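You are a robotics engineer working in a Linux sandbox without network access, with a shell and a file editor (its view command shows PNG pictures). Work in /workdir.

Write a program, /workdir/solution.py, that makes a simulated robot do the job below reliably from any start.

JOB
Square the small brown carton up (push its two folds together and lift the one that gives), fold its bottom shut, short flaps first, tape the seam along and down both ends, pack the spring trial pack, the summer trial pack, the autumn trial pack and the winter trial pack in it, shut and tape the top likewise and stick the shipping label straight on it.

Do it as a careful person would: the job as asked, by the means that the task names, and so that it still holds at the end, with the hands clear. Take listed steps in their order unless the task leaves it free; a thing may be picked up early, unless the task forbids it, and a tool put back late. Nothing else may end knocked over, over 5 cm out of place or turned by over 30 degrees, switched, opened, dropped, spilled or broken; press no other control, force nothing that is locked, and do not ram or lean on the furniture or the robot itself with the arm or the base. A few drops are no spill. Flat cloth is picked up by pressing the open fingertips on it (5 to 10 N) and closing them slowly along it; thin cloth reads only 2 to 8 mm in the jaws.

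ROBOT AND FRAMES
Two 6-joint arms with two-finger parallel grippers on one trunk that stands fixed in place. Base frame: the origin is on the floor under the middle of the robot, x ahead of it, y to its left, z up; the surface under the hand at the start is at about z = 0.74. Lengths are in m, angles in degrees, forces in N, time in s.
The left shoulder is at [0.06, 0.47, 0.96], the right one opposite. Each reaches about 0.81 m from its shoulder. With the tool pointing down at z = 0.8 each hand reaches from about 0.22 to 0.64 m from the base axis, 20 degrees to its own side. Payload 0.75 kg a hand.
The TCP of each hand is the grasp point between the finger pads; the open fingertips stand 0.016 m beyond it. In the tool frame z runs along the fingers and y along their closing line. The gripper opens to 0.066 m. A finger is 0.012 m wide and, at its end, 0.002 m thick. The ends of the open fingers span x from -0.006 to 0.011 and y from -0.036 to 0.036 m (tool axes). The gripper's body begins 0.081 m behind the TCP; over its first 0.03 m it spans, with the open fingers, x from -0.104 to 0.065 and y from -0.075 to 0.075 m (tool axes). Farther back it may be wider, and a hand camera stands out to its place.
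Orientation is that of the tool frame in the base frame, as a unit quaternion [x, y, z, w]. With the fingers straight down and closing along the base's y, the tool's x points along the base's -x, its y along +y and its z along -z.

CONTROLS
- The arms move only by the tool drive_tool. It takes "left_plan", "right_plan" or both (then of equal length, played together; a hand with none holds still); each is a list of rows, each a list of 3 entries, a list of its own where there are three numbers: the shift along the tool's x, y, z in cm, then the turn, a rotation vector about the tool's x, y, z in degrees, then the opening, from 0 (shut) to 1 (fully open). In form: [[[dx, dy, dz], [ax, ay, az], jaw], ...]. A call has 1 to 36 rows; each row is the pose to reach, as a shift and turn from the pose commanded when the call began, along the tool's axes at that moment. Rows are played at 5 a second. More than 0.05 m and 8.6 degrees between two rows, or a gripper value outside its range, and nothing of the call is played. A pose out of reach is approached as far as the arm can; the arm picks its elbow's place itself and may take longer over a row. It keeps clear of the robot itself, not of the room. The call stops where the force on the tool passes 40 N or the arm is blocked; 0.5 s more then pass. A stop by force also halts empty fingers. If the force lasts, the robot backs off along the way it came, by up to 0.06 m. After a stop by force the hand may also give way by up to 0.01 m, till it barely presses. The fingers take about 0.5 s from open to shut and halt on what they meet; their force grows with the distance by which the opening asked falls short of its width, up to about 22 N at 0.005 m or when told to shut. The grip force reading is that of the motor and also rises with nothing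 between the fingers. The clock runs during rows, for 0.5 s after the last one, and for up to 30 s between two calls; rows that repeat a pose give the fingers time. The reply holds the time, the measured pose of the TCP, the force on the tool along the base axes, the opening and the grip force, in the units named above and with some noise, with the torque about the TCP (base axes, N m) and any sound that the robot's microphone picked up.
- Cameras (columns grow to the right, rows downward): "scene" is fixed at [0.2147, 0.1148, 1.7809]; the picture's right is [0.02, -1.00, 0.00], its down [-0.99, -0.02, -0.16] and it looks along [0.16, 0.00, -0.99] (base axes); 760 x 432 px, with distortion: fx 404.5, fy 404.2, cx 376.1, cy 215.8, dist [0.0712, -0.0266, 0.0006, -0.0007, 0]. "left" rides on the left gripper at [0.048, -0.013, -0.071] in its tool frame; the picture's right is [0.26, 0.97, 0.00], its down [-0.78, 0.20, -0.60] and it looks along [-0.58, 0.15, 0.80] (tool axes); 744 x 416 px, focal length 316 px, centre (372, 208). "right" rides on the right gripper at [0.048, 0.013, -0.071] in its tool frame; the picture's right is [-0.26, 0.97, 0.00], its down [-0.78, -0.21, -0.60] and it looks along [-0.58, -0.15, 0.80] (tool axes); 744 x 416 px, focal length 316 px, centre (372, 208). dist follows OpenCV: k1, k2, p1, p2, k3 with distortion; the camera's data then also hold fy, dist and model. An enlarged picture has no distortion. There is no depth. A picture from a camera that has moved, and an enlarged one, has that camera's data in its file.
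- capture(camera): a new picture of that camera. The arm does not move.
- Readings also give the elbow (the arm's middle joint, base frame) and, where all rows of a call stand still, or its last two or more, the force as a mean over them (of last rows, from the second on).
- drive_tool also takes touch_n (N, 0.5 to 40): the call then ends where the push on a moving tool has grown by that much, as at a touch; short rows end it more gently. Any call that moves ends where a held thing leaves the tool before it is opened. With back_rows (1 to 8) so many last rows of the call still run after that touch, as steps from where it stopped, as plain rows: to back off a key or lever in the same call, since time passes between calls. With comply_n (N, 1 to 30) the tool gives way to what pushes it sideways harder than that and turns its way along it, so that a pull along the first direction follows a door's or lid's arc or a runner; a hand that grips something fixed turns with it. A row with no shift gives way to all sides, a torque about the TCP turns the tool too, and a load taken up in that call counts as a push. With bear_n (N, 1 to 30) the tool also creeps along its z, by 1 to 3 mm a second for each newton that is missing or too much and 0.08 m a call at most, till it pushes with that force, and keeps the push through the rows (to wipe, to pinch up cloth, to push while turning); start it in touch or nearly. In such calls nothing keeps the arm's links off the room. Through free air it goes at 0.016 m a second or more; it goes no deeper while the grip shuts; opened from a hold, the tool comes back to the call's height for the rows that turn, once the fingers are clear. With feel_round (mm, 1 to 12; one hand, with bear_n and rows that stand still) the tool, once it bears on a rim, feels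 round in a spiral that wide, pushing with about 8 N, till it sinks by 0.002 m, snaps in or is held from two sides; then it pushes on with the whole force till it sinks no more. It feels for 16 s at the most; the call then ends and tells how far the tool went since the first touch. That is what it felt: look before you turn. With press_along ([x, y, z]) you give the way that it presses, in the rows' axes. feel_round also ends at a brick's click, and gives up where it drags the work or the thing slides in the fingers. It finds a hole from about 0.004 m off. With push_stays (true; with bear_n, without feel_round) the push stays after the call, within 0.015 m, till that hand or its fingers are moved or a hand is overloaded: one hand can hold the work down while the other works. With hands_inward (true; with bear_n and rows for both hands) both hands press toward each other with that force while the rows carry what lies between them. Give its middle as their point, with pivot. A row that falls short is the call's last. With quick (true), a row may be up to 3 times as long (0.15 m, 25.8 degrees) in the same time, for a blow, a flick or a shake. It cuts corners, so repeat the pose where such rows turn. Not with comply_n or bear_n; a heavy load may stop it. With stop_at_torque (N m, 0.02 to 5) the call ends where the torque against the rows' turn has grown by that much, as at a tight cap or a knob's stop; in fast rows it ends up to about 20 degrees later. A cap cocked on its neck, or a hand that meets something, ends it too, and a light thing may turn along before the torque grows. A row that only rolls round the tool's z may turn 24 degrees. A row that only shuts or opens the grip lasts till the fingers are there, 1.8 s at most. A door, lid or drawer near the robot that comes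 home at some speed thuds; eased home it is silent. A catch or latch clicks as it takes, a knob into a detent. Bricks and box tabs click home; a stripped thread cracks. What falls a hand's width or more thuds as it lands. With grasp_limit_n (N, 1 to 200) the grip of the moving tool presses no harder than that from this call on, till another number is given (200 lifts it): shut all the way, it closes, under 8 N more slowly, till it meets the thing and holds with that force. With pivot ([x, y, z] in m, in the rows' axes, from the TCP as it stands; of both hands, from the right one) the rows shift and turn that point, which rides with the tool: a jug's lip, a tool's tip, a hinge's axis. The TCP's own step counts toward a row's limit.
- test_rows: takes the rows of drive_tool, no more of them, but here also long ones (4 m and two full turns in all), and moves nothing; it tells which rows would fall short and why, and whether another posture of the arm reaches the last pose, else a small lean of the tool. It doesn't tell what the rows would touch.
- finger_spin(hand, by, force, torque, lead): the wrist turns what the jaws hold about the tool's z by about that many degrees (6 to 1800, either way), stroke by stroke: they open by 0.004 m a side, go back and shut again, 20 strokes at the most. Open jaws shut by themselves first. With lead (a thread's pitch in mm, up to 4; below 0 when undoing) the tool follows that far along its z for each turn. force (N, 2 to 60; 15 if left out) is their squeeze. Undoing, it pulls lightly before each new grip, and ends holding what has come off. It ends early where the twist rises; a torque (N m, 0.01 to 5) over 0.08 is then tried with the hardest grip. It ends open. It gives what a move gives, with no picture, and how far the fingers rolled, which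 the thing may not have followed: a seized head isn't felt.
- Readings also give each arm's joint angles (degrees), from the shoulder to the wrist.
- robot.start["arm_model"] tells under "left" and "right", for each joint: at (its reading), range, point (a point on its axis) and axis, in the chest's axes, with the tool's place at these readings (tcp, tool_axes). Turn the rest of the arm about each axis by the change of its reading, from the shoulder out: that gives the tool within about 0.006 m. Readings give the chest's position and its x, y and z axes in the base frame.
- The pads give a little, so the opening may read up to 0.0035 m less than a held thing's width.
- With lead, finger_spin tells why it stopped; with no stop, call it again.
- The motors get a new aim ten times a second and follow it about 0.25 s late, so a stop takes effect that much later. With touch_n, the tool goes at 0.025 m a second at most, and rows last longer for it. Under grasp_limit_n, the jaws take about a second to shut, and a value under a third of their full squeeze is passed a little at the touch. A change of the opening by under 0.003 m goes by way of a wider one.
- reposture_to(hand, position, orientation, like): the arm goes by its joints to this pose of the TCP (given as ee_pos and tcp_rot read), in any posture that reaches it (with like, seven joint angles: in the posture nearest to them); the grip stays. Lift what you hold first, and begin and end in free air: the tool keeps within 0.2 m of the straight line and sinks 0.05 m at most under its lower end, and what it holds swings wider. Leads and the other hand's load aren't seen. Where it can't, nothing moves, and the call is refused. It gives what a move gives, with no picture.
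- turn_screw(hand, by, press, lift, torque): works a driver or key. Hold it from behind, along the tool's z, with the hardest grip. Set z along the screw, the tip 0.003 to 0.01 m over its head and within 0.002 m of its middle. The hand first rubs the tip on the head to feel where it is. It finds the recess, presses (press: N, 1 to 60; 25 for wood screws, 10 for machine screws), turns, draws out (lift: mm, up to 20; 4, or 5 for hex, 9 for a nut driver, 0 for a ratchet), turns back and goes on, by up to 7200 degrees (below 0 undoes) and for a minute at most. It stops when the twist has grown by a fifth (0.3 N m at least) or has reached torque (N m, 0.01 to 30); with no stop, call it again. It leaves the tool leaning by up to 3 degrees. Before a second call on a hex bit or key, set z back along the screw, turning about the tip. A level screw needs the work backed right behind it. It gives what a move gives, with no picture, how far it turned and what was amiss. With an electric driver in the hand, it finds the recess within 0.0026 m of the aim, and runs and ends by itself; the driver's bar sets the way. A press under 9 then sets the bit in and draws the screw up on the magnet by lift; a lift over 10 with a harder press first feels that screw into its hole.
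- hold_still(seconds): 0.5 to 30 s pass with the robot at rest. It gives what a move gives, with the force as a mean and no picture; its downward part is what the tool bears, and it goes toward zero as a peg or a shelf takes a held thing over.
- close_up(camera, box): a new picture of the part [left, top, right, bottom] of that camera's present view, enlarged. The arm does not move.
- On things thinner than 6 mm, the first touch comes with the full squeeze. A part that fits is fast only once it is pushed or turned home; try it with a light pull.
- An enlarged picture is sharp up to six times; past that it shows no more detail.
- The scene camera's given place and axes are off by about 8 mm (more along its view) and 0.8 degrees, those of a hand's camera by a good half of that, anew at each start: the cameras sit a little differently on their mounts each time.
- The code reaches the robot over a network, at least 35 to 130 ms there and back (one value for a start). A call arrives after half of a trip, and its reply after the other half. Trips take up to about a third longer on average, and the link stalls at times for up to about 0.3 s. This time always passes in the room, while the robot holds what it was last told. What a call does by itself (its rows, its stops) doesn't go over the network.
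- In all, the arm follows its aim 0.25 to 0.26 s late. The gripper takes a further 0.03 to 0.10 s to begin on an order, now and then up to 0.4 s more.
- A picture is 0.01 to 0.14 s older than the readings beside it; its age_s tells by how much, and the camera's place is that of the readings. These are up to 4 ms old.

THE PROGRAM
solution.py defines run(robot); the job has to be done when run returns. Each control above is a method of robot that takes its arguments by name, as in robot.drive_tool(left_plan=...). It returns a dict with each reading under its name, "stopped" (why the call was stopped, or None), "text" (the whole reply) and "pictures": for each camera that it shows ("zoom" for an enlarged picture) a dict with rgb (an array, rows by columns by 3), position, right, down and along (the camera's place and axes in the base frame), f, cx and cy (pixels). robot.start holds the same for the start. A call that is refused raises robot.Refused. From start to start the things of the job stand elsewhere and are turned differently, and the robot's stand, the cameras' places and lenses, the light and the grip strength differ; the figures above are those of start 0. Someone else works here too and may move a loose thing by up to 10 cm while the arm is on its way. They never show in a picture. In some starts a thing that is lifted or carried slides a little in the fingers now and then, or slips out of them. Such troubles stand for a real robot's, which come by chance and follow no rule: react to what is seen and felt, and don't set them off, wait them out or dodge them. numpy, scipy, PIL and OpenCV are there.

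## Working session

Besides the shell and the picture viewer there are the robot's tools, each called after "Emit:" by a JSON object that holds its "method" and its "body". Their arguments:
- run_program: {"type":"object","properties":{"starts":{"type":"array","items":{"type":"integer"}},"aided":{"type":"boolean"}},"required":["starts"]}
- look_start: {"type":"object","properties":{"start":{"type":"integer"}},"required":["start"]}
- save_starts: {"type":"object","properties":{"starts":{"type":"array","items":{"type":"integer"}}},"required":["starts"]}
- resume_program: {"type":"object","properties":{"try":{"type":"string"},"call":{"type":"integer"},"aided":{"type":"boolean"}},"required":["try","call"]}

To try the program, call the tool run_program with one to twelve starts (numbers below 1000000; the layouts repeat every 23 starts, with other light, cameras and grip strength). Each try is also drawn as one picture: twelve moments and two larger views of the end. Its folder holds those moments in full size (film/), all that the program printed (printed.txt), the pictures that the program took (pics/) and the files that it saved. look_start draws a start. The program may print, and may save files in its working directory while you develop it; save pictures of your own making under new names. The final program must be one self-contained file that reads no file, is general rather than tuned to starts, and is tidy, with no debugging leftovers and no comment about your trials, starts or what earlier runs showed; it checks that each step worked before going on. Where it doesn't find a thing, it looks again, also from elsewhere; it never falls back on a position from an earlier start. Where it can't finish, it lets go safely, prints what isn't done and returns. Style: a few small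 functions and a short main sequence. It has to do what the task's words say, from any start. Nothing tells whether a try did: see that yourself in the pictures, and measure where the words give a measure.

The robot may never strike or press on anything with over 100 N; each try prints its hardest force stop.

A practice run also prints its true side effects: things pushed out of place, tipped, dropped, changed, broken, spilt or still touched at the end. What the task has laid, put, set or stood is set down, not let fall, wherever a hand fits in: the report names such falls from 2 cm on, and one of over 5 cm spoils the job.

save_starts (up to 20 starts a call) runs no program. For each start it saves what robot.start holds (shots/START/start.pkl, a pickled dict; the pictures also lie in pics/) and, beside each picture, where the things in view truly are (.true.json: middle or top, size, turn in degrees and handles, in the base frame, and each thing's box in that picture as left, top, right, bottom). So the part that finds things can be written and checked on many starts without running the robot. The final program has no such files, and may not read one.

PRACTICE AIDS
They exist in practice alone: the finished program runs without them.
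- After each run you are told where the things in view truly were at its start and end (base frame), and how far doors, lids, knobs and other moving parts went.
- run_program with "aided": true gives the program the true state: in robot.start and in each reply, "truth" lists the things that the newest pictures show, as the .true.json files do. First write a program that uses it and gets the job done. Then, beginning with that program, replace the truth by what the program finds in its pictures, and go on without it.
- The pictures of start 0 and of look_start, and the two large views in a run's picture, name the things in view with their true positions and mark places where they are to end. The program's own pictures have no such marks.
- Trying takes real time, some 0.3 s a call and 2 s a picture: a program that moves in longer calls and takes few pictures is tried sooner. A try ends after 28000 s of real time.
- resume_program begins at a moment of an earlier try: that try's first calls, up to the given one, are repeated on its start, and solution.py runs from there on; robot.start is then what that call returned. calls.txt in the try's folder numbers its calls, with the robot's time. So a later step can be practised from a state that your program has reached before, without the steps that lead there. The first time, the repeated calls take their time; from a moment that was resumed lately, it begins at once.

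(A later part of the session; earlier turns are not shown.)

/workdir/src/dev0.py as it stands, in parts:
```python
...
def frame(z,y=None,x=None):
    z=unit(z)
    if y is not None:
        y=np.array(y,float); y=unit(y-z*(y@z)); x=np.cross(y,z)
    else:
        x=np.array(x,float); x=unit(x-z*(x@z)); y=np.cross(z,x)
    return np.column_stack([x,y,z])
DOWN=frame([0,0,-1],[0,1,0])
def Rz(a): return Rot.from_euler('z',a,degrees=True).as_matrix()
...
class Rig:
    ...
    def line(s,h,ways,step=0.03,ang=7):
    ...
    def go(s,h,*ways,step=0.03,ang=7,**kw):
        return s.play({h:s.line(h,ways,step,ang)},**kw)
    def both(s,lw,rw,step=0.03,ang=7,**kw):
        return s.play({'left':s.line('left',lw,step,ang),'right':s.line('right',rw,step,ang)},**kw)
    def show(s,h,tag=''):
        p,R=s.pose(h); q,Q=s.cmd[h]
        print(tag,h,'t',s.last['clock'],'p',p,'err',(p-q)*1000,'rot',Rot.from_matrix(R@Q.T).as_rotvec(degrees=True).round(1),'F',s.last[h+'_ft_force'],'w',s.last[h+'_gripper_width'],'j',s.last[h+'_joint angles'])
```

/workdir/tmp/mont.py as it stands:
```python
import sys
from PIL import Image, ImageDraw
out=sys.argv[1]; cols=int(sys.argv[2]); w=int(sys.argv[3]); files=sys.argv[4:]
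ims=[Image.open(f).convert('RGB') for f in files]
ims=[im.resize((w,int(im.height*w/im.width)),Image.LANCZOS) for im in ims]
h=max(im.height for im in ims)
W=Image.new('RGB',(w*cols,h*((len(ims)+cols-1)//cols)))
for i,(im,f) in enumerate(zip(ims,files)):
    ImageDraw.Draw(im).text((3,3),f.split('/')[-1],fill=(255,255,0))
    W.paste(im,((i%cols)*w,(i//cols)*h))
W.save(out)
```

Emit:
{"method": "run_program", "body": {"starts": [5]}}

```text
start 5: the program ran to its end; ended at 23 s after 20 calls; force stops 0; side effects: tc gun is still touched; picture: runs/005_start5/film.png
truly, at the start (base frame, m): spring trial pack middle [0.301, 0.263, 0.76], turned -143.0 degrees; small brown carton inside top [0.284, -0.083, 0.818], turned -71.0 degrees; summer trial pack middle [0.338, 0.142, 0.76], turned 25.0 degrees; autumn trial pack middle [0.481, 0.297, 0.76], turned -169.0 degrees; winter trial pack middle [0.476, 0.159, 0.76], turned -125.0 degrees; shipping label middle [0.625, 0.184, 0.815], turned -80.0 degrees; small brown carton left wall middle [0.315, -0.035, 0.748], turned to 2.0 degrees (shut 90.0, open 0.0); small brown carton left top flap middle [0.395, -0.008, 0.748], turned to 0.0 degrees (shut 90.0, open 0.0); small brown carton front top flap middle [0.41, -0.04, 0.742], turned to 0.0 degrees (shut 90.0, open 0.0); small brown carton left bottom flap middle [0.235, -0.063, 0.748], turned to 0.0 degrees (shut 90.0, open 0.0); small brown carton front bottom flap middle [0.242, -0.097, 0.742], turned to 0.0 degrees (shut 90.0, open 0.0); small brown carton back wall middle [0.375, -0.211, 0.751], turned to 178.0 degrees (shut 90.0, open 0.0); small brown carton back top flap middle [0.459, -0.182, 0.751], turned to 0.0 degrees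 (shut 90.0, open 0.0); small brown carton back bottom flap middle [0.291, -0.239, 0.751], turned to 0.0 degrees (shut 90.0, open 0.0); label feeder middle [0.651, 0.188, 0.777], turned -80.0 degrees; leaflet middle [0.744, -0.125, 0.873], turned -76.0 degrees
truly, at the end (base frame, m): spring trial pack middle [0.301, 0.263, 0.76], turned -143.0 degrees; small brown carton inside top [0.284, -0.083, 0.818], turned -71.0 degrees; summer trial pack middle [0.338, 0.142, 0.76], turned 25.0 degrees; autumn trial pack middle [0.481, 0.297, 0.76], turned -169.0 degrees; winter trial pack middle [0.476, 0.159, 0.76], turned -125.0 degrees; shipping label middle [0.625, 0.184, 0.815], turned -80.0 degrees; red tape gun middle [0.46, -0.476, 0.769], turned 11.0 degrees; small brown carton right wall middle [0.386, -0.244, 0.744], turned to 2.0 degrees (shut 90.0, open 0.0); small brown carton back wall middle [0.375, -0.211, 0.751], turned to 178.0 degrees (shut 90.0, open 0.0); small brown carton back bottom flap middle [0.291, -0.239, 0.751], turned to 0.0 degrees (shut 90.0, open 0.0); small brown carton back top flap middle [0.459, -0.182, 0.751], turned to 0.0 degrees (shut 90.0, open 0.0); label feeder middle [0.651, 0.188, 0.777], turned -80.0 degrees
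truly, parts that move: small brown carton left wall turns from 90 (shut) to 0 (open) degrees: 2 at the start, 2 to 2 on the way, 2 at the end; small brown carton left top flap turns from 90 (shut) to 0 (open) degrees: 0 at the start, 0 to 0 on the way, 0 at the end; small brown carton front top flap turns from 90 (shut) to 0 (open) degrees: 0 at the start, 0 to 0 on the way, 0 at the end; small brown carton left bottom flap turns from 90 (shut) to 0 (open) degrees: 0 at the start, 0 to 0 on the way, 0 at the end; small brown carton front bottom flap turns from 90 (shut) to 0 (open) degrees: 0 at the start, 0 to 0 on the way, 0 at the end; small brown carton back wall turns from 90 (shut) to 0 (open) degrees: 178 at the start, 178 to 178 on the way, 178 at the end; small brown carton back top flap turns from 90 (shut) to 0 (open) degrees: 0 at the start, 0 to 0 on the way, 0 at the end; small brown carton back bottom flap turns from 90 (shut) to 0 (open) degrees: 0 at the start, 0 to 0 on the way, 0 at the end
50.0]
right joints allow a turn about the tool's z of: [150.0, -190.0]
chest position: [-0.0001, 0.0001, 0.9598]
chest axes: [[1.0, 0.0, 0.0], [0.0, 1.0, 0.0], [0.0, 0.0, 1.0]]
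['stopped', 'text', 'clock', 'left_ee_pos', 'left_tcp_rot', 'left_ft_force', 'left_moment', 'left_gripper_width', 'left_finger_force', 'left_joint angles', 'left_elbow', 'right_ee_pos', 'right_tcp_rot', 'right_ft_force', 'right_moment', 'right_gripper_width', 'right_finger_force', 'right_joint angles', 'right_elbow', "left joints allow a turn about the tool's z of", "right joints allow a turn about the tool's z of", 'chest position', 'chest axes', 'pictures']
[]
 left t 2.6 p [0.3517 0.3505 1.0481] err [ 1.7  0.5 -1.9] rot [ 0.2  0.3 -0.1] F [3.2, -1.8, 0.5] w 0.0656 j [22.3, -8.0, 0.0, 101.3, 0.0, 87.1, 22.2]
 right t 2.6 p [ 0.3507 -0.349   1.0473] err [ 0.7  1.  -2.7] rot [ 0.6  0.3 -0.2] F [3.8, 1.2, 1.3] w 0.066 j [22.2, -8.3, 0.0, 101.9, 0.7, 86.5, 22.3]
 right t 4.5 p [ 0.4205 -0.4384  0.9214] err [0.5 1.6 1.4] rot [ 0.9  0.1 -0.1] F [0.0, 0.0, 1.4] w 0.066 j [4.5, 6.2, 0.0, 109.6, 1.0, 64.2, 4.1]
1.922943115234375
 right t 6.0 p [ 0.5158 -0.4361  0.8572] err [-4.2  3.9 -2.8] rot [ 0.9  0.5 -0. ] F [-4.8, 0.0, 0.3] w 0.066 j [3.8, 28.0, 0.0, 89.8, 1.1, 62.7, 3.3]
1.2756495475769043
 right t 7.7 p [ 0.4011 -0.4374  0.8443] err [ 1.1  2.6 -5.7] rot [0.9 0.9 0. ] F [4.1, 0.2, -2.3] w 0.066 j [4.9, 11.8, 0.0, 119.4, 1.3, 49.7, 4.0]
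1.5583033561706543
 right t 11.2 p [ 0.4982 -0.3586  0.8393] err [-1.8  1.4 -0.7] rot [0.8 0.5 0.1] F [-4.4, -2.2, 0.4] w 0.066 j [24.2, 35.4, 0.0, 84.7, -24.2, 72.9, 123.8]
2.919279098510742
 right t 14.7 p [ 0.4961 -0.3588  0.9082] err [ -3.9   1.2 -11.8] rot [0.3 1.5 0.1] F [-0.3, -0.4, -3.5] w 0.066 j [14.0, 23.4, 0.0, 86.9, 0.7, 71.2, 13.6]
3.697476863861084
 right t 16.8 p [ 0.4969 -0.5467  0.9151] err [-3.1  3.3 -4.9] rot [ 1.1  0.5 -0.1] F [-5.5, 0.3, -0.4] w 0.066 j [-10.4, 21.3, 0.0, 88.8, 1.0, 70.6, -10.7]
1.753499984741211
 right t 20.3 p [ 0.4978 -0.5437  0.836 ] err [-2.2  6.3 -4. ] rot [1.2 0.4 0.2] F [-5.2, 2.3, -0.1] w 0.066 j [-20.8, 34.1, 0.0, 88.7, 27.4, 70.5, -123.3]
2.460696220397949
 right t 21.8 p [ 0.5468 -0.5254  0.7963] err [-3.2  4.6 -3.7] rot [ 0.9  0.4 -0.1] F [-4.8, 1.6, 2.2] w 0.066 j [-19.5, 47.9, 0.0, 74.0, 34.8, 75.0, -123.7]
1.2895104885101318
 right t 23.2 p [ 0.4505 -0.5242  0.7906] err [ 0.5  5.8 -9.4] rot [1.5 0.6 0.1] F [5.6, -2.2, -3.4] w 0.066 j [-23.8, 35.6, 0.0, 101.1, 36.4, 65.5, -135.8]
1.2575719356536865
```

```bash
cd /workdir; R=$(ls -d runs/* | tail -1); ls $R/pics; cat $R/calls.txt; cat $R/printed.txt
```

```text
000_left.json
000_left.png
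000_right.json
000_right.png
000_scene.json
000_scene.png
002_scene.json
002_scene.png
004_right.json
004_right.png
006_right.json
006_right.png
008_right.json
008_right.png
011_right.json
011_right.png
014_right.json
014_right.png
016_right.json
016_right.png
019_right.json
019_right.png
021_right.json
021_right.png
023_right.json
023_right.png
1 2.6 s drive_tool
2 2.7 s capture
3 4.5 s drive_tool
4 4.6 s capture
5 6.0 s drive_tool
6 6.1 s capture
7 7.7 s drive_tool
8 7.8 s capture
9 11.2 s drive_tool
10 11.3 s capture
11 14.7 s drive_tool
12 14.8 s capture
13 16.8 s drive_tool
14 16.9 s capture
15 20.3 s drive_tool
16 20.4 s capture
17 21.8 s drive_tool
18 21.8 s capture
19 23.2 s drive_tool
20 23.3 s capture
clock: 2.6
left_ee_pos: [0.3517, 0.3505, 1.0481]
left_tcp_rot: [0.001, 1.0, 0.002, -0.003]
left_ft_force: [3.2, -1.8, 0.5]
left_moment: [0.03, 0.09, -0.01]
left_gripper_width: 0.0656
left_finger_force: 0.0
left_joint angles: [22.3, -8.0, 0.0, 101.3, 0.0, 87.1, 22.2]
left_elbow: [0.0759, 0.464, 1.2632]
right_ee_pos: [0.3507, -0.349, 1.0473]
right_tcp_rot: [0.002, 1.0, 0.005, -0.003]
right_ft_force: [3.8, 1.2, 1.3]
right_moment: [-0.01, -0.11, 0.0]
right_gripper_width: 0.066
right_finger_force: 0.1
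right_joint angles: [22.2, -8.3, 0.0, 101.9, 0.7, 86.5, 22.3]
right_elbow: [0.0755, -0.4639, 1.2659]
left joints allow a turn about the tool's z of: [190.0, -150.0]
right joints allow a turn about the tool's z of: [150.0, -190.0]
chest position: [-0.0001, 0.0001, 0.9598]
chest axes: [[1.0, 0.0, 0.0], [0.0, 1.0, 0.0], [0.0, 0.0, 1.0]]
['stopped', 'text', 'clock', 'left_ee_pos', 'left_tcp_rot', 'left_ft_force', 'left_moment', 'left_gripper_width', 'left_finger_force', 'left_joint angles', 'left_elbow', 'right_ee_pos', 'right_tcp_rot', 'right_ft_force', 'right_moment', 'right_gripper_width', 'right_finger_force', 'right_joint angles', 'right_elbow', "left joints allow a turn about the tool's z of", "right joints allow a turn about the tool's z of", 'chest position', 'chest axes', 'pictures']
[]
 left t 2.6 p [0.3517 0.3505 1.0481] err [ 1.7  0.5 -1.9] rot [ 0.2  0.3 -0.1] F [3.2, -1.8, 0.5] w 0.0656 j [22.3, -8.0, 0.0, 101.3, 0.0, 87.1, 22.2]
 right t 2.6 p [ 0.3507 -0.349   1.0473] err [ 0.7  1.  -2.7] rot [ 0.6  0.3 -0.2] F [3.8, 1.2, 1.3] w 0.066 j [22.2, -8.3, 0.0, 101.9, 0.7, 86.5, 22.3]
 right t 4.5 p [ 0.4205 -0.4384  0.9214] err [0.5 1.6 1.4] rot [ 0.9  0.1 -0.1] F [0.0, 0.0, 1.4] w 0.066 j [4.5, 6.2, 0.0, 109.6, 1.0, 64.2, 4.1]
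1.922943115234375
 right t 6.0 p [ 0.5158 -0.4361  0.8572] err [-4.2  3.9 -2.8] rot [ 0.9  0.5 -0. ] F [-4.8, 0.0, 0.3] w 0.066 j [3.8, 28.0, 0.0, 89.8, 1.1, 62.7, 3.3]
1.2756495475769043
 right t 7.7 p [ 0.4011 -0.4374  0.8443] err [ 1.1  2.6 -5.7] rot [0.9 0.9 0. ] F [4.1, 0.2, -2.3] w 0.066 j [4.9, 11.8, 0.0, 119.4, 1.3, 49.7, 4.0]
1.5583033561706543
 right t 11.2 p [ 0.4982 -0.3586  0.8393] err [-1.8  1.4 -0.7] rot [0.8 0.5 0.1] F [-4.4, -2.2, 0.4] w 0.066 j [24.2, 35.4, 0.0, 84.7, -24.2, 72.9, 123.8]
2.919279098510742
 right t 14.7 p [ 0.4961 -0.3588  0.9082] err [ -3.9   1.2 -11.8] rot [0.3 1.5 0.1] F [-0.3, -0.4, -3.5] w 0.066 j [14.0, 23.4, 0.0, 86.9, 0.7, 71.2, 13.6]
3.697476863861084
 right t 16.8 p [ 0.4969 -0.5467  0.9151] err [-3.1  3.3 -4.9] rot [ 1.1  0.5 -0.1] F [-5.5, 0.3, -0.4] w 0.066 j [-10.4, 21.3, 0.0, 88.8, 1.0, 70.6, -10.7]
1.753499984741211
 right t 20.3 p [ 0.4978 -0.5437  0.836 ] err [-2.2  6.3 -4. ] rot [1.2 0.4 0.2] F [-5.2, 2.3, -0.1] w 0.066 j [-20.8, 34.1, 0.0, 88.7, 27.4, 70.5, -123.3]
2.460696220397949
 right t 21.8 p [ 0.5468 -0.5254  0.7963] err [-3.2  4.6 -3.7] rot [ 0.9  0.4 -0.1] F [-4.8, 1.6, 2.2] w 0.066 j [-19.5, 47.9, 0.0, 74.0, 34.8, 75.0, -123.7]
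1.2895104885101318
 right t 23.2 p [ 0.4505 -0.5242  0.7906] err [ 0.5  5.8 -9.4] rot [1.5 0.6 0.1] F [5.6, -2.2, -3.4] w 0.066 j [-23.8, 35.6, 0.0, 101.1, 36.4, 65.5, -135.8]
1.2575719356536865
```

```bash
cd /workdir; R=runs/005_start5; python3 tmp/mont.py tmp/a.png 2 744 $R/pics/00[468]_right.png $R/pics/01[169]_right.png $R/pics/02[13]_right.png
```

```text
(no output)
```

View /workdir/tmp/a.png

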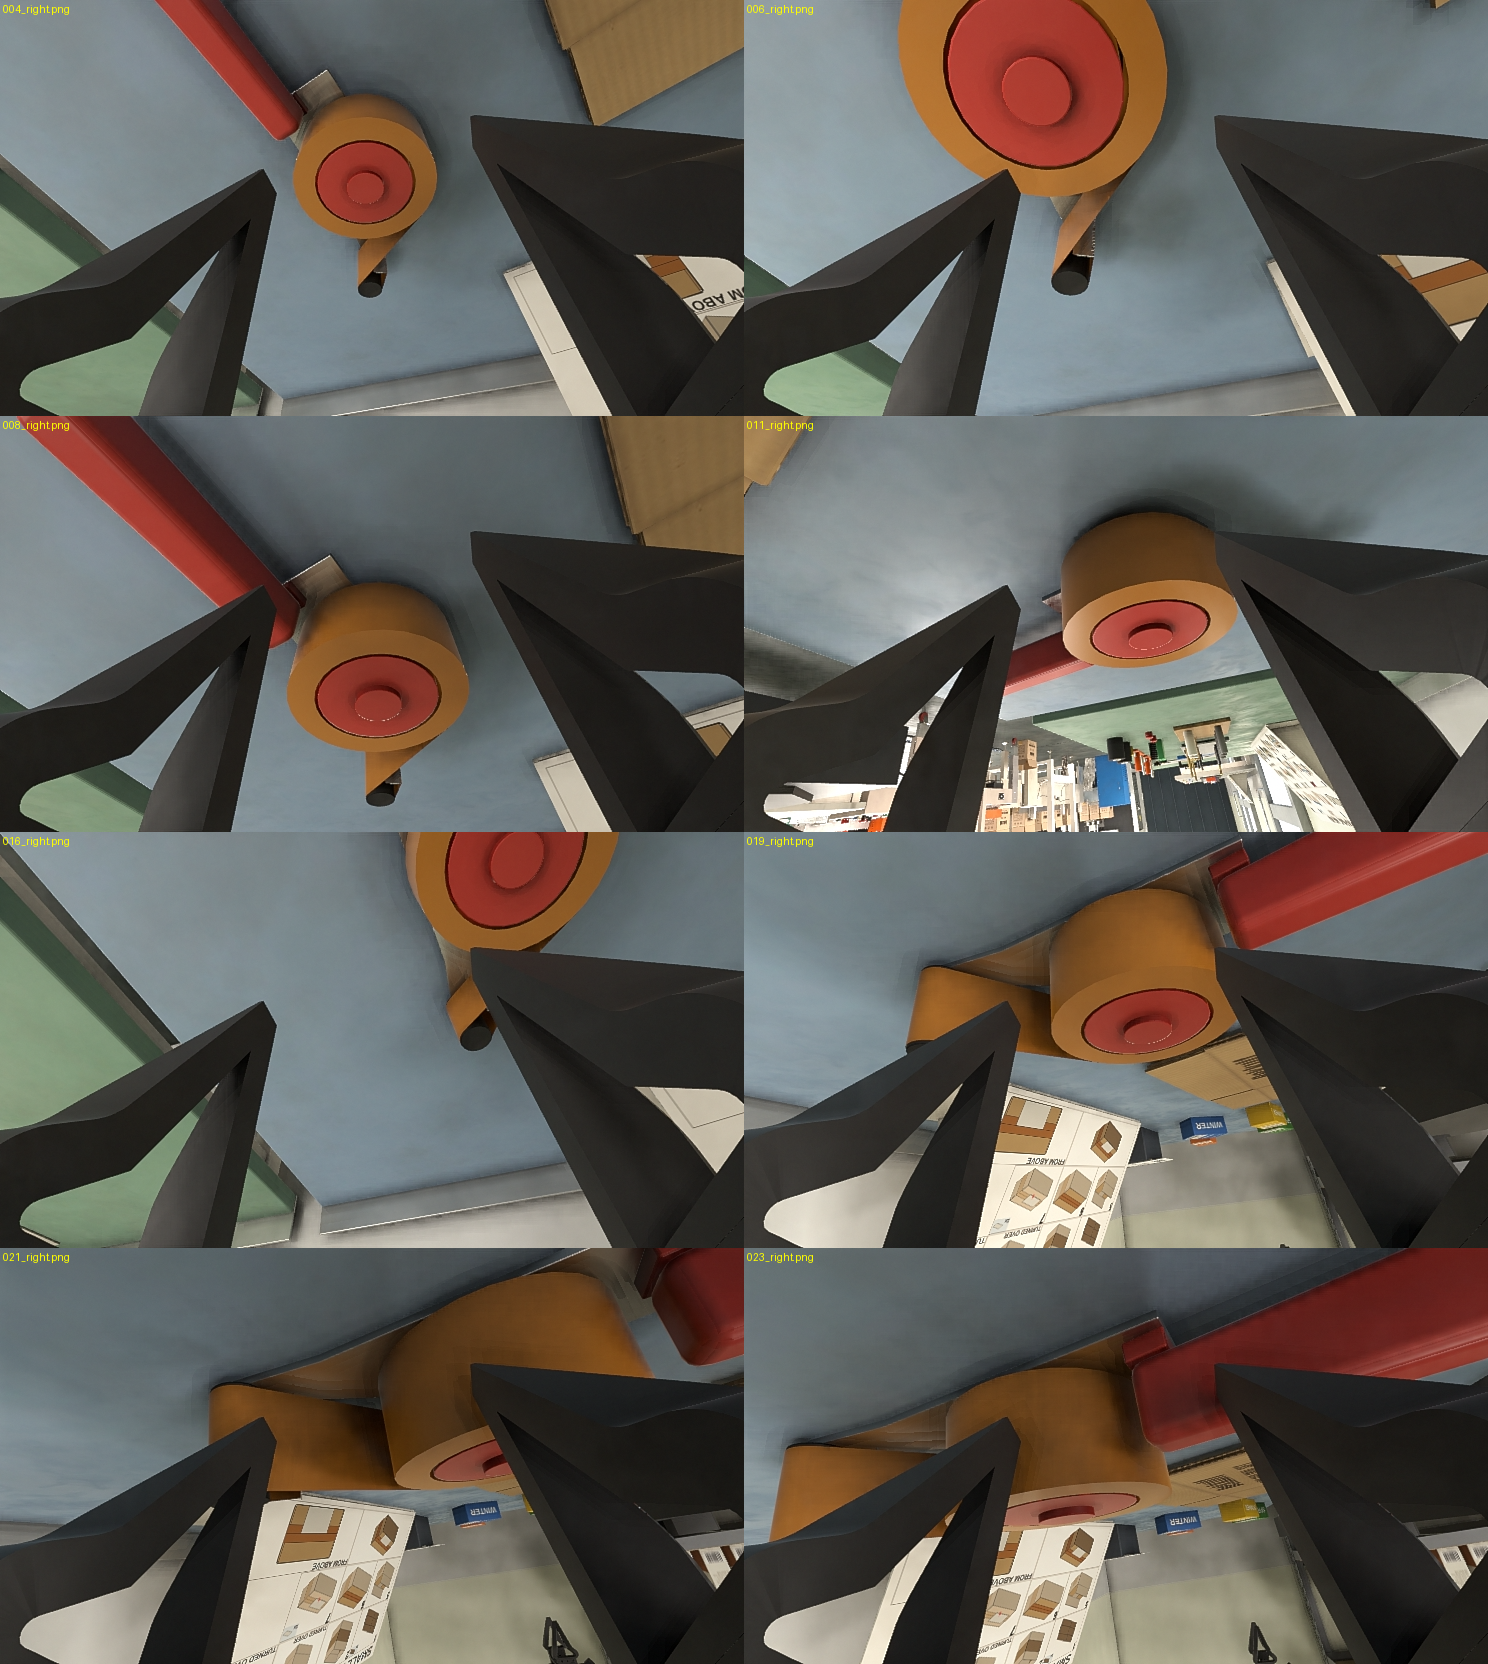

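View /workdir/runs/005_start5/film.png

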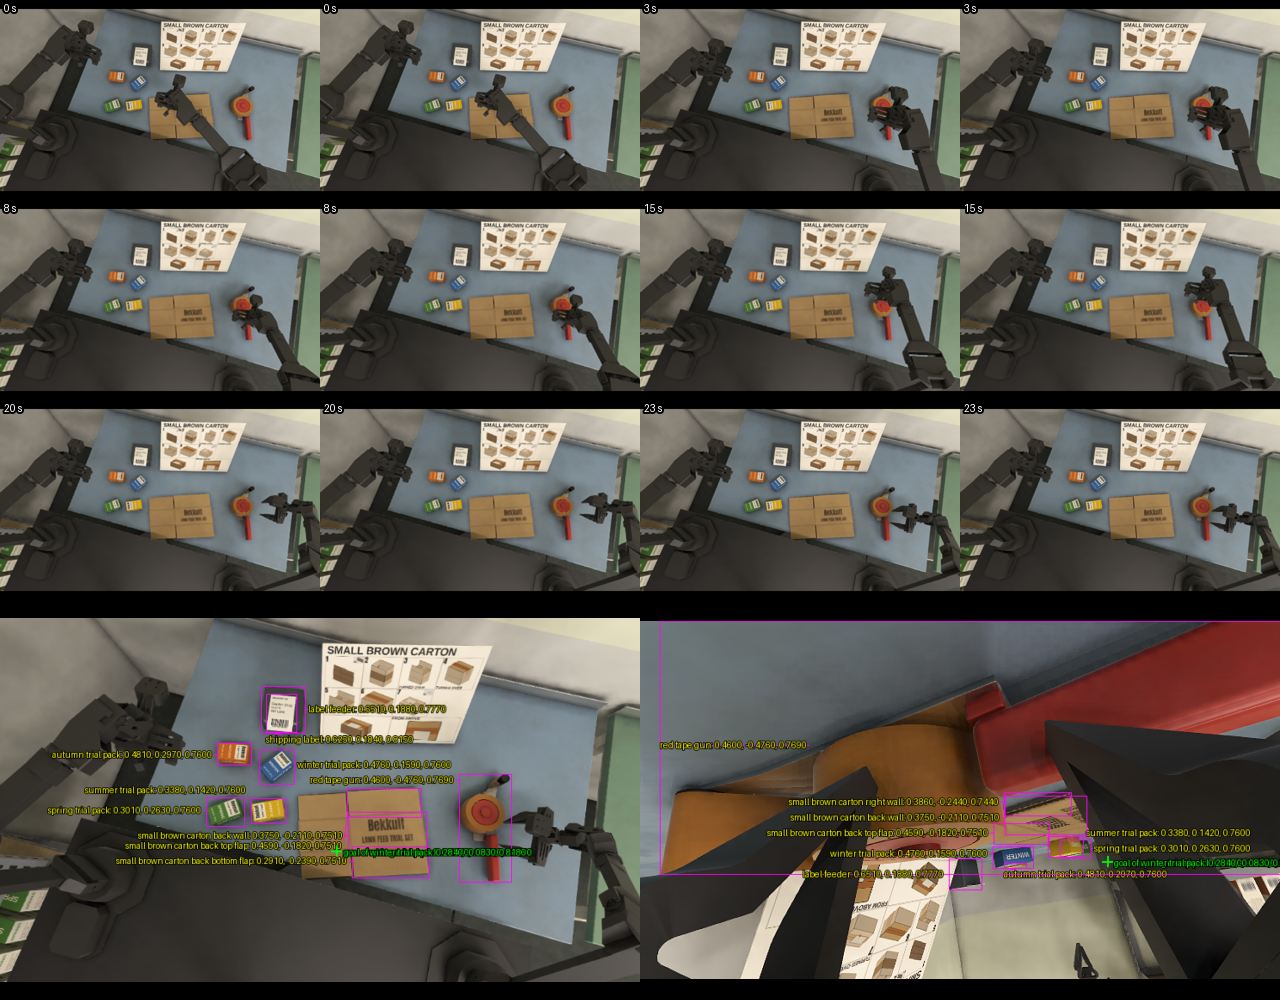

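```bash
cd /workdir; cat >> src/dev0.py <<'EOF'
def project(pic,P):
    d=np.array(P,float)-pic['position']
    x=d@pic['right']/(d@pic['along']); y=d@pic['down']/(d@pic['along'])
    if 'dist' in pic:
        k1,k2,p1,p2,k3=pic['dist']; r2=x*x+y*y; s=1+k1*r2+k2*r2*r2+k3*r2**3
        x,y=x*s+2*p1*x*y+p2*(r2+2*x*x),y*s+p1*(r2+2*y*y)+2*p2*x*y
    return np.stack([pic['cx']+pic['f']*x,pic['cy']+pic.get('fy',pic['f'])*y],-1)
def zoom_at(g,cam,P,half):
    pic=g.r.capture(camera=cam)['pictures'][cam]
    u,v=project(pic,P); H,W=pic['rgb'].shape[:2]
    hw=half; hh=half*H/W
    u=np.clip(u,hw,W-hw); v=np.clip(v,hh,H-hh)
    return g.r.close_up(camera=cam,box=[int(u-hw),int(v-hh),int(u+hw),int(v+hh)])
EOF
cat > tmp/e1.py <<'EOF'
def run(robot):
    g=Rig(robot)
    r=g.both([([0.35,0.35,1.05],DOWN)],[([0.35,-0.35,1.05],DOWN)])
    T=[0.585,-0.465,0.79]
    log=[]
    for p,R,half in [([0.60,-0.455,0.92],frame([-0.4,0,-1],[0,1,0]),120),
        ([0.52,-0.44,0.92],frame([-0.3,0,-1],[0,1,0]),330),
        ([0.60,-0.455,0.84],frame([-0.4,0,-1],[0,1,0]),120),
        ([0.58,-0.38,0.86],frame([0,-0.1,-1],x=[0,1,0]),120),
        ([0.58,-0.40,0.81],frame([0,-0.5,-1],x=[0,1,0]),160),
        ([0.62,-0.40,0.81],frame([-0.2,-0.4,-1],x=[0.6,1,0]),160),
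        ]:
        g.go('right',(p,R))
        r=zoom_at(g,'right',T,half); log.append(r.get('truth'))
    print([t for t in log[1] if 'gun' in t['name']])
EOF
cat src/dev0.py tmp/e1.py > solution.py
```

```text
(no output)
```

Emit:
{"method": "run_program", "body": {"starts": [5], "aided": true}}

```text
start 5: the program ran to its end; ended at 16 s after 19 calls; force stops 0; side effects: none; picture: runs/006_start5/film.png
truly, at the start (base frame, m): spring trial pack middle [0.301, 0.263, 0.76], turned -143.0 degrees; small brown carton inside top [0.284, -0.083, 0.818], turned -71.0 degrees; summer trial pack middle [0.338, 0.142, 0.76], turned 25.0 degrees; autumn trial pack middle [0.481, 0.297, 0.76], turned -169.0 degrees; winter trial pack middle [0.476, 0.159, 0.76], turned -125.0 degrees; shipping label middle [0.625, 0.184, 0.815], turned -80.0 degrees; small brown carton left wall middle [0.315, -0.035, 0.748], turned to 2.0 degrees (shut 90.0, open 0.0); small brown carton left top flap middle [0.395, -0.008, 0.748], turned to 0.0 degrees (shut 90.0, open 0.0); small brown carton front top flap middle [0.41, -0.04, 0.742], turned to 0.0 degrees (shut 90.0, open 0.0); small brown carton left bottom flap middle [0.235, -0.063, 0.748], turned to 0.0 degrees (shut 90.0, open 0.0); small brown carton front bottom flap middle [0.242, -0.097, 0.742], turned to 0.0 degrees (shut 90.0, open 0.0); small brown carton back wall middle [0.375, -0.211, 0.751], turned to 178.0 degrees (shut 90.0, open 0.0); small brown carton back top flap middle [0.459, -0.182, 0.751], turned to 0.0 degrees (shut 90.0, open 0.0); small brown carton back bottom flap middle [0.291, -0.239, 0.751], turned to 0.0 degrees (shut 90.0, open 0.0); label feeder middle [0.651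, 0.188, 0.777], turned -80.0 degrees; leaflet middle [0.744, -0.125, 0.873], turned -76.0 degrees
truly, at the end (base frame, m): spring trial pack middle [0.301, 0.263, 0.76], turned -143.0 degrees; small brown carton inside top [0.284, -0.083, 0.818], turned -71.0 degrees; summer trial pack middle [0.338, 0.142, 0.76], turned 25.0 degrees; autumn trial pack middle [0.481, 0.297, 0.76], turned -169.0 degrees; winter trial pack middle [0.476, 0.159, 0.76], turned -125.0 degrees; shipping label middle [0.625, 0.184, 0.815], turned -80.0 degrees; red tape gun middle [0.464, -0.479, 0.769], turned 14.0 degrees; small brown carton back top flap middle [0.459, -0.182, 0.751], turned to 0.0 degrees (shut 90.0, open 0.0); small brown carton right wall middle [0.386, -0.244, 0.744], turned to 2.0 degrees (shut 90.0, open 0.0); small brown carton back wall middle [0.375, -0.211, 0.751], turned to 178.0 degrees (shut 90.0, open 0.0); leaflet middle [0.744, -0.125, 0.873], turned -76.0 degrees; small brown carton right bottom flap middle [0.306, -0.271, 0.744], turned to -0.0 degrees (shut 90.0, open 0.0); small brown carton back bottom flap middle [0.291, -0.239, 0.751], turned to 0.0 degrees (shut 90.0, open 0.0); small brown carton front top flap middle [0.41, -0.04, 0.742], turned to 0.0 degrees (shut 90.0, open 0.0); small brown carton left top flap middle [0.395, -0.008, 0.748], turned to 0.0 degrees (shut 90.0, open 0.0); label feeder middle [0.651, 0.188, 0.777], turned -80.0 degrees
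truly, parts that move: small brown carton left wall turns from 90 (shut) to 0 (open) degrees: 2 at the start, 2 to 2 on the way, 2 at the end; small brown carton left top flap turns from 90 (shut) to 0 (open) degrees: 0 at the start, 0 to 0 on the way, 0 at the end; small brown carton front top flap turns from 90 (shut) to 0 (open) degrees: 0 at the start, 0 to 0 on the way, 0 at the end; small brown carton left bottom flap turns from 90 (shut) to 0 (open) degrees: 0 at the start, 0 to 0 on the way, 0 at the end; small brown carton front bottom flap turns from 90 (shut) to 0 (open) degrees: 0 at the start, 0 to 0 on the way, 0 at the end; small brown carton back wall turns from 90 (shut) to 0 (open) degrees: 178 at the start, 178 to 178 on the way, 178 at the end; small brown carton back top flap turns from 90 (shut) to 0 (open) degrees: 0 at the start, 0 to 0 on the way, 0 at the end; small brown carton back bottom flap turns from 90 (shut) to 0 (open) degrees: 0 at the start, 0 to 0 on the way, 0 at the end
[{'name': 'red tape gun', 'centre': [0.464, -0.479, 0.769], 'size': [0.307, 0.125, 0.058], 'yaw': 14.0, 'tilt': 0, 'foot_top_z': [0.74, 0.798], 'handles': [[0.378, -0.519, 0.769]]}]
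```

```bash
cd /workdir; R=$(ls -d runs/* | tail -1); python3 tmp/mont.py tmp/a.png 2 744 $R/pics/*zoom.png
```

```text
(no output)
```

View /workdir/tmp/a.png

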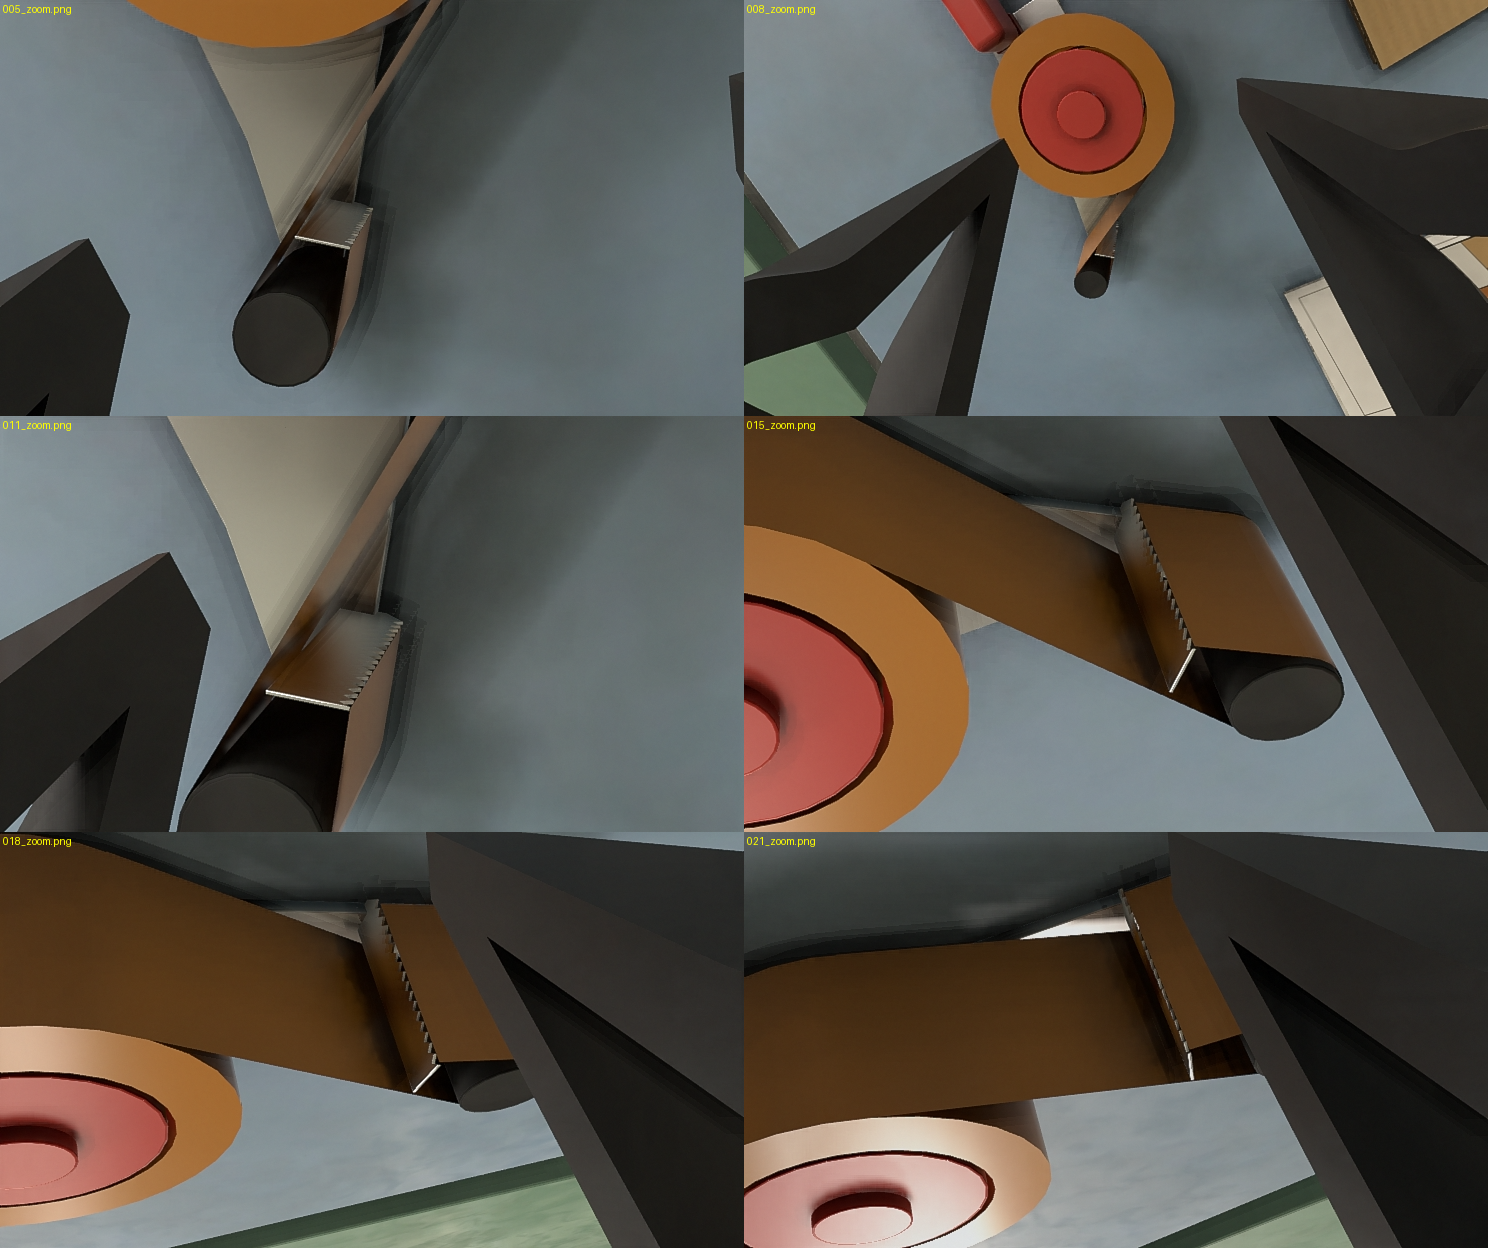

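```bash
cd /workdir; cat > tmp/util.py <<'EOF'
import sys, json, numpy as np, cv2
sys.path.insert(0,'/workdir/src')
from dev0 import *
def load(f):
    p=json.load(open(f.replace('.png','.json')))
    p={k:(np.array(v) if isinstance(v,list) else v) for k,v in p.items()}
    p['rgb']=cv2.imread(f)[:,:,::-1].copy(); return p
def rect(pic,c,yaw,z,w,h,res=0.0005,grid=True):
    # image: right = local x, up = local y
    xs=(np.arange(int(w/res))+.5)*res-w/2; ys=h/2-(np.arange(int(h/res))+.5)*res
    X,Y=np.meshgrid(xs,ys); P=np.stack([X,Y,0*X],-1)@Rz(yaw).T+[c[0],c[1],z]
    uv=project(pic,P).astype(np.float32)
    im=cv2.remap(pic['rgb'],uv[...,0]-.5,uv[...,1]-.5,cv2.INTER_CUBIC)
    if grid:
        ov=im.copy()
        for k in range(-40,41):
            x=int((k*0.01+w/2)/res); y=int((h/2-k*0.01)/res)
            col=(255,255,0) if k%5==0 else (200,200,200)
            cv2.line(ov,(x,0),(x,im.shape[0]),col,1); cv2.line(ov,(0,y),(im.shape[1],y),col,1)
        im=cv2.addWeighted(im,.75,ov,.25,0)
        for k in range(-40,41,5):
            x=int((k*0.01+w/2)/res); y=int((h/2-k*0.01)/res)
            cv2.putText(im,str(k),(x+2,12),0,.45,(255,255,0),1); cv2.putText(im,str(k),(2,y-2),0,.45,(255,255,0),1)
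    return im
def save(f,im): cv2.imwrite(f,im[:,:,::-1])
EOF
python3 -c "
import sys; sys.path.insert(0,'tmp')
from util import *
a=rect(load('runs/004_start5/pics/005_zoom.png'),[0.464,-0.479],14,0.795,0.36,0.17,0.0003)
b=rect(load('runs/006_start5/pics/008_zoom.png'),[0.464,-0.479],14,0.795,0.36,0.17,0.0003)
save('tmp/a.png',np.vstack([a,b]))
"
```

```text
(no output)
```

View /workdir/tmp/a.png

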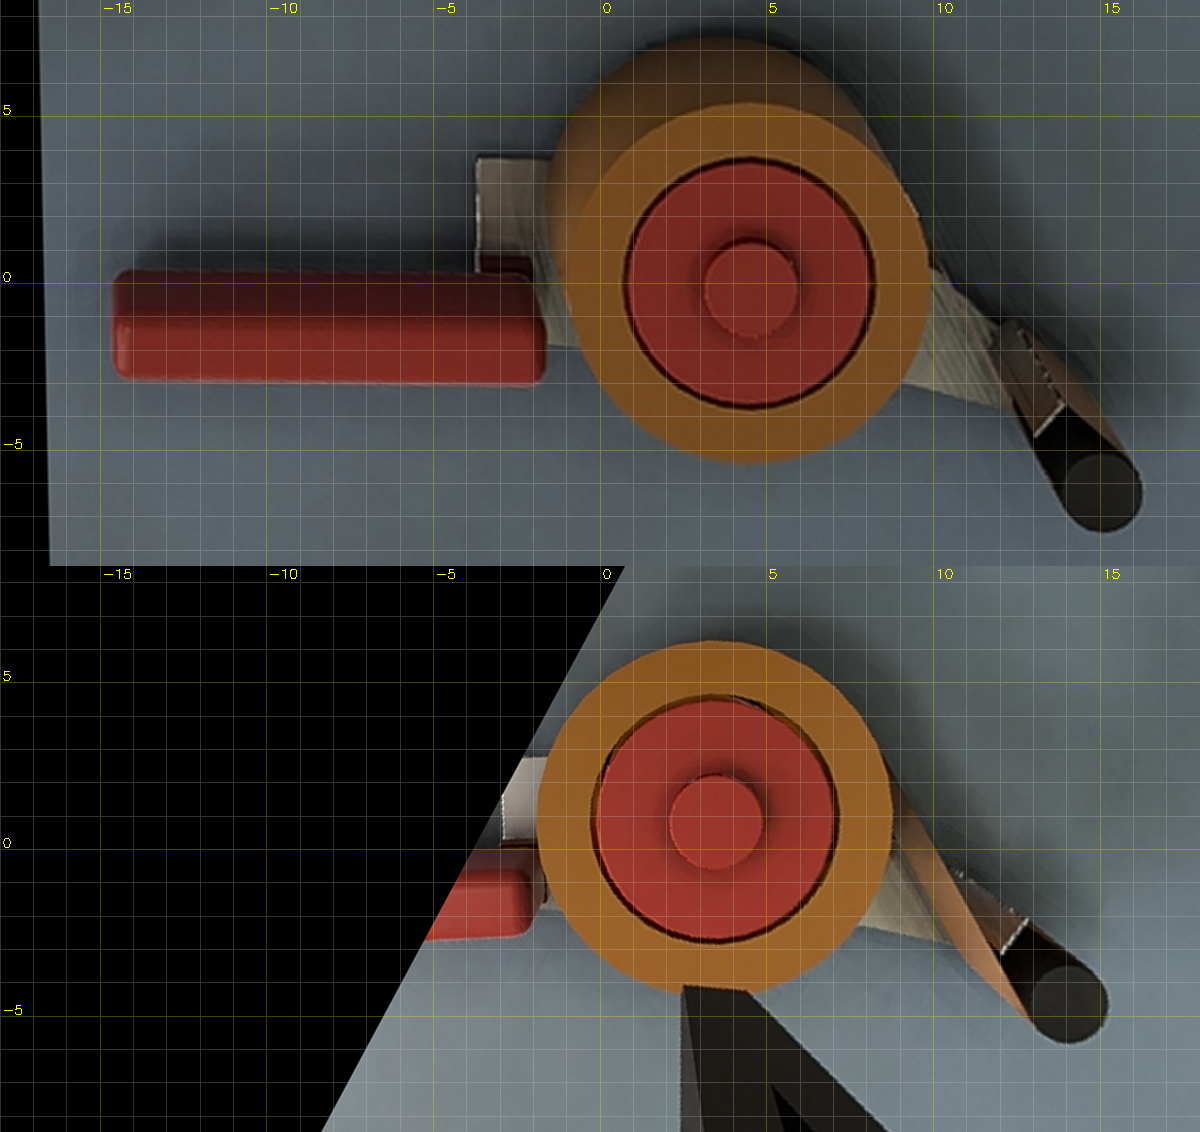

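```bash
cd /workdir; cat >> src/dev0.py <<'EOF'
def T(g):
    return {t['name'].replace('small brown carton','C').strip():t for t in g.last.get('truth',[])}
def st(g,tag='',cap=True):
    if cap:
        r=g.r.capture(camera='scene'); g.last=dict(g.last,truth=r.get('truth',[]))
    t=T(g); s=' '.join(''.join(w[0] for w in k.split()[1:])+'=%.0f'%v['now'] for k,v in sorted(t.items()) if 'now' in v)
    c=t.get('C')
    print(tag,s,'|',(c['centre'],c['yaw'],c['tilt']) if c else None,'| FL',g.last['left_ft_force'],'FR',g.last['right_ft_force'])
EOF
cat > tmp/e1.py <<'EOF'
def run(robot):
    g=Rig(robot)
    t=T(g); c=t['C']; C=np.array(c['centre'])*[1,1,0]+[0,0,0.74]; Q=Rz(c['yaw'])
    W=lambda u,v,z: C+Q@[u,v,z]
    # gripper portraits
    look=frame([0,-1,-0.7],x=[0,0,-1])
    g.both([([0.40,0.10,1.02],look)],[([0.40,-0.12,0.98],DOWN)])
    robot.capture(camera='left')
    g.go('right',(None,Rz(90)@DOWN,0.0)); robot.capture(camera='left')
    g.go('right',(None,DOWN,0.0)); robot.capture(camera='left')
    def ori(side,tilt):
        s=1 if side=='left' else -1
        a=np.radians(tilt)
        return Q@frame([s*np.sin(a),0,-np.cos(a)],x=[-s,0,0])
    def tip(side,u,z,tilt,jaw=0.7):
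        R=ori(side,tilt); return (W(u,0,z)-R[:,2]*0.016,R,jaw)
    g.both([tip('left',-0.135,0.15,10)],[tip('right',0.285,0.15,20)])
    g.both([tip('left',-0.135,0.02,10)],[tip('right',0.285,0.02,20)])
    for h,u,tl in (('left',-0.135,10),('right',0.285,20)):
        g.show(h)
        g.go(h,tip(h,u,-0.02,tl),step=0.004,touch_n=4); g.show(h,'touch')
    st(g)
EOF
cat src/dev0.py tmp/e1.py > solution.py
```

```text
(no output)
```

Emit:
{"method": "run_program", "body": {"starts": [4], "aided": true}}

```text
start 4: the program ran to its end; ended at 18 s after 11 calls; force stops 0; side effects: none; picture: runs/007_start4/film.png
truly, at the start (base frame, m): small brown carton middle [0.45, -0.101, 0.742], turned -91.0 degrees; spring trial pack middle [0.393, 0.392, 0.76], turned 35.0 degrees; small brown carton inside top [0.406, -0.1, 0.818], turned -91.0 degrees; summer trial pack middle [0.362, 0.263, 0.76], turned -177.0 degrees; autumn trial pack middle [0.472, 0.203, 0.76], turned 2.0 degrees; winter trial pack middle [0.36, 0.132, 0.76], turned -140.0 degrees; shipping label middle [0.604, 0.239, 0.815], turned -70.0 degrees; small brown carton left bottom flap middle [0.366, -0.064, 0.748], turned to 0.0 degrees (shut 90.0, open 0.0); small brown carton front bottom flap middle [0.361, -0.099, 0.742], turned to 0.0 degrees (shut 90.0, open 0.0); small brown carton left wall middle [0.451, -0.066, 0.748], turned to 2.0 degrees (shut 90.0, open 0.0); small brown carton left top flap middle [0.536, -0.067, 0.748], turned to 0.0 degrees (shut 90.0, open 0.0); small brown carton front top flap middle [0.539, -0.102, 0.742], turned to 0.0 degrees (shut 90.0, open 0.0); small brown carton back bottom flap middle [0.359, -0.249, 0.751], turned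 to 0.0 degrees (shut 90.0, open 0.0); small brown carton back wall middle [0.448, -0.251, 0.751], turned to 178.0 degrees (shut 90.0, open 0.0); small brown carton right bottom flap middle [0.362, -0.284, 0.744], turned to -0.0 degrees (shut 90.0, open 0.0); small brown carton right wall middle [0.447, -0.286, 0.744], turned to 2.0 degrees (shut 90.0, open 0.0)
truly, at the end (base frame, m): spring trial pack middle [0.393, 0.392, 0.76], turned 35.0 degrees; small brown carton inside top [0.406, -0.1, 0.818], turned -91.0 degrees; summer trial pack middle [0.362, 0.263, 0.76], turned -177.0 degrees; autumn trial pack middle [0.472, 0.203, 0.76], turned 2.0 degrees; winter trial pack middle [0.36, 0.132, 0.76], turned -140.0 degrees; shipping label middle [0.604, 0.239, 0.815], turned -70.0 degrees; red tape gun middle [0.493, -0.437, 0.769], turned -13.0 degrees; small brown carton right wall middle [0.447, -0.286, 0.744], turned to 2.0 degrees (shut 90.0, open 0.0); small brown carton left wall middle [0.451, -0.066, 0.748], turned to 2.0 degrees (shut 90.0, open 0.0); small brown carton right top flap middle [0.532, -0.287, 0.744], turned to -0.0 degrees (shut 90.0, open 0.0); small brown carton right bottom flap middle [0.362, -0.284, 0.744], turned to -0.0 degrees (shut 90.0, open 0.0); small brown carton left top flap middle [0.536, -0.067, 0.748], turned to 0.0 degrees (shut 90.0, open 0.0); small brown carton back wall middle [0.448, -0.251, 0.751], turned to 178.0 degrees (shut 90.0, open 0.0); small brown carton left bottom flap middle [0.366, -0.064, 0.748], turned to 0.0 degrees (shut 90.0, open 0.0); small brown carton back top flap middle [0.537, -0.252, 0.751], turned to 0.0 degrees (shut 90.0, open 0.0); small brown carton back bottom flap middle [0.359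, -0.249, 0.751], turned to 0.0 degrees (shut 90.0, open 0.0)
truly, parts that move: small brown carton left bottom flap turns from 90 (shut) to 0 (open) degrees: 0 at the start, 0 to 0 on the way, 0 at the end; small brown carton front bottom flap turns from 90 (shut) to 0 (open) degrees: 0 at the start, 0 to 0 on the way, 0 at the end; small brown carton left wall turns from 90 (shut) to 0 (open) degrees: 2 at the start, 2 to 2 on the way, 2 at the end; small brown carton left top flap turns from 90 (shut) to 0 (open) degrees: 0 at the start, 0 to 0 on the way, 0 at the end; small brown carton front top flap turns from 90 (shut) to 0 (open) degrees: 0 at the start, 0 to 0 on the way, 0 at the end; small brown carton back bottom flap turns from 90 (shut) to 0 (open) degrees: 0 at the start, 0 to 0 on the way, 0 at the end; small brown carton back wall turns from 90 (shut) to 0 (open) degrees: 178 at the start, 178 to 178 on the way, 178 at the end; small brown carton right bottom flap turns from 90 (shut) to 0 (open) degrees: -0 at the start, -0 to -0 on the way, -0 at the end
 left t 15.0 p [0.4543 0.0377 0.7789] err [1.8954 0.9426 3.1431] rot [ 0.4 -0.4  0.1] F [0.6, -0.7, 1.7] w 0.0461 j [45.4, 55.1, 0.0, 55.7, 7.4, 62.4, -48.6]
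STOP stopped in row 6 (left hand): the force on the tool changed by as much as was asked; the commanded pose now lies on the row's line, as far along as the tool got
touch left t 16.8 p [0.4524 0.0395 0.7609] err [0. 0. 0.] rot [0. 0. 0.] F [-2.2, 1.8, -0.3] w 0.0461 j [45.4, 56.9, 0.0, 55.7, 7.6, 61.4, -48.9]
 right t 16.8 p [ 0.4467 -0.3856  0.7791] err [1.7694 5.8281 4.0649] rot [ 1.1 -0.8  0.4] F [-1.2, 0.0, 2.0] w 0.0454 j [1.9, 27.9, 0.0, 112.6, 32.2, 42.4, -112.2]
STOP stopped in row 3 (right hand): the force on the tool changed by as much as was asked; the commanded pose now lies on the row's line, as far along as the tool got
touch right t 18.0 p [ 0.4479 -0.3847  0.7781] err [0. 0. 0.] rot [0. 0. 0.] F [0.2, 0.2, 0.5] w 0.0457 j [2.0, 28.1, 0.0, 112.7, 32.4, 41.8, -112.7]
 bbf=0 btf=0 bw=178 ftf=0 lbf=0 ltf=0 lw=2 rbf=-0 | ([0.45, -0.101, 0.742], -91.0, 0) | FL [3.7, -3.0, 2.3] FR [0.2, 0.2, 0.5]
```

```bash
cd /workdir; R=$(ls -d runs/* | tail -1); cat $R/calls.txt | tr '\n' ';'; python3 tmp/mont.py tmp/a.png 2 744 $(ls $R/pics/*.png | tail -n +4)
```

```text
1 3.6 s drive_tool;2 3.7 s capture;3 6.9 s drive_tool;4 7.0 s capture;5 10.2 s drive_tool;6 10.2 s capture;7 13.4 s drive_tool;8 15.0 s drive_tool;9 16.8 s drive_tool;10 18.0 s drive_tool;11 18.1 s capture;
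```

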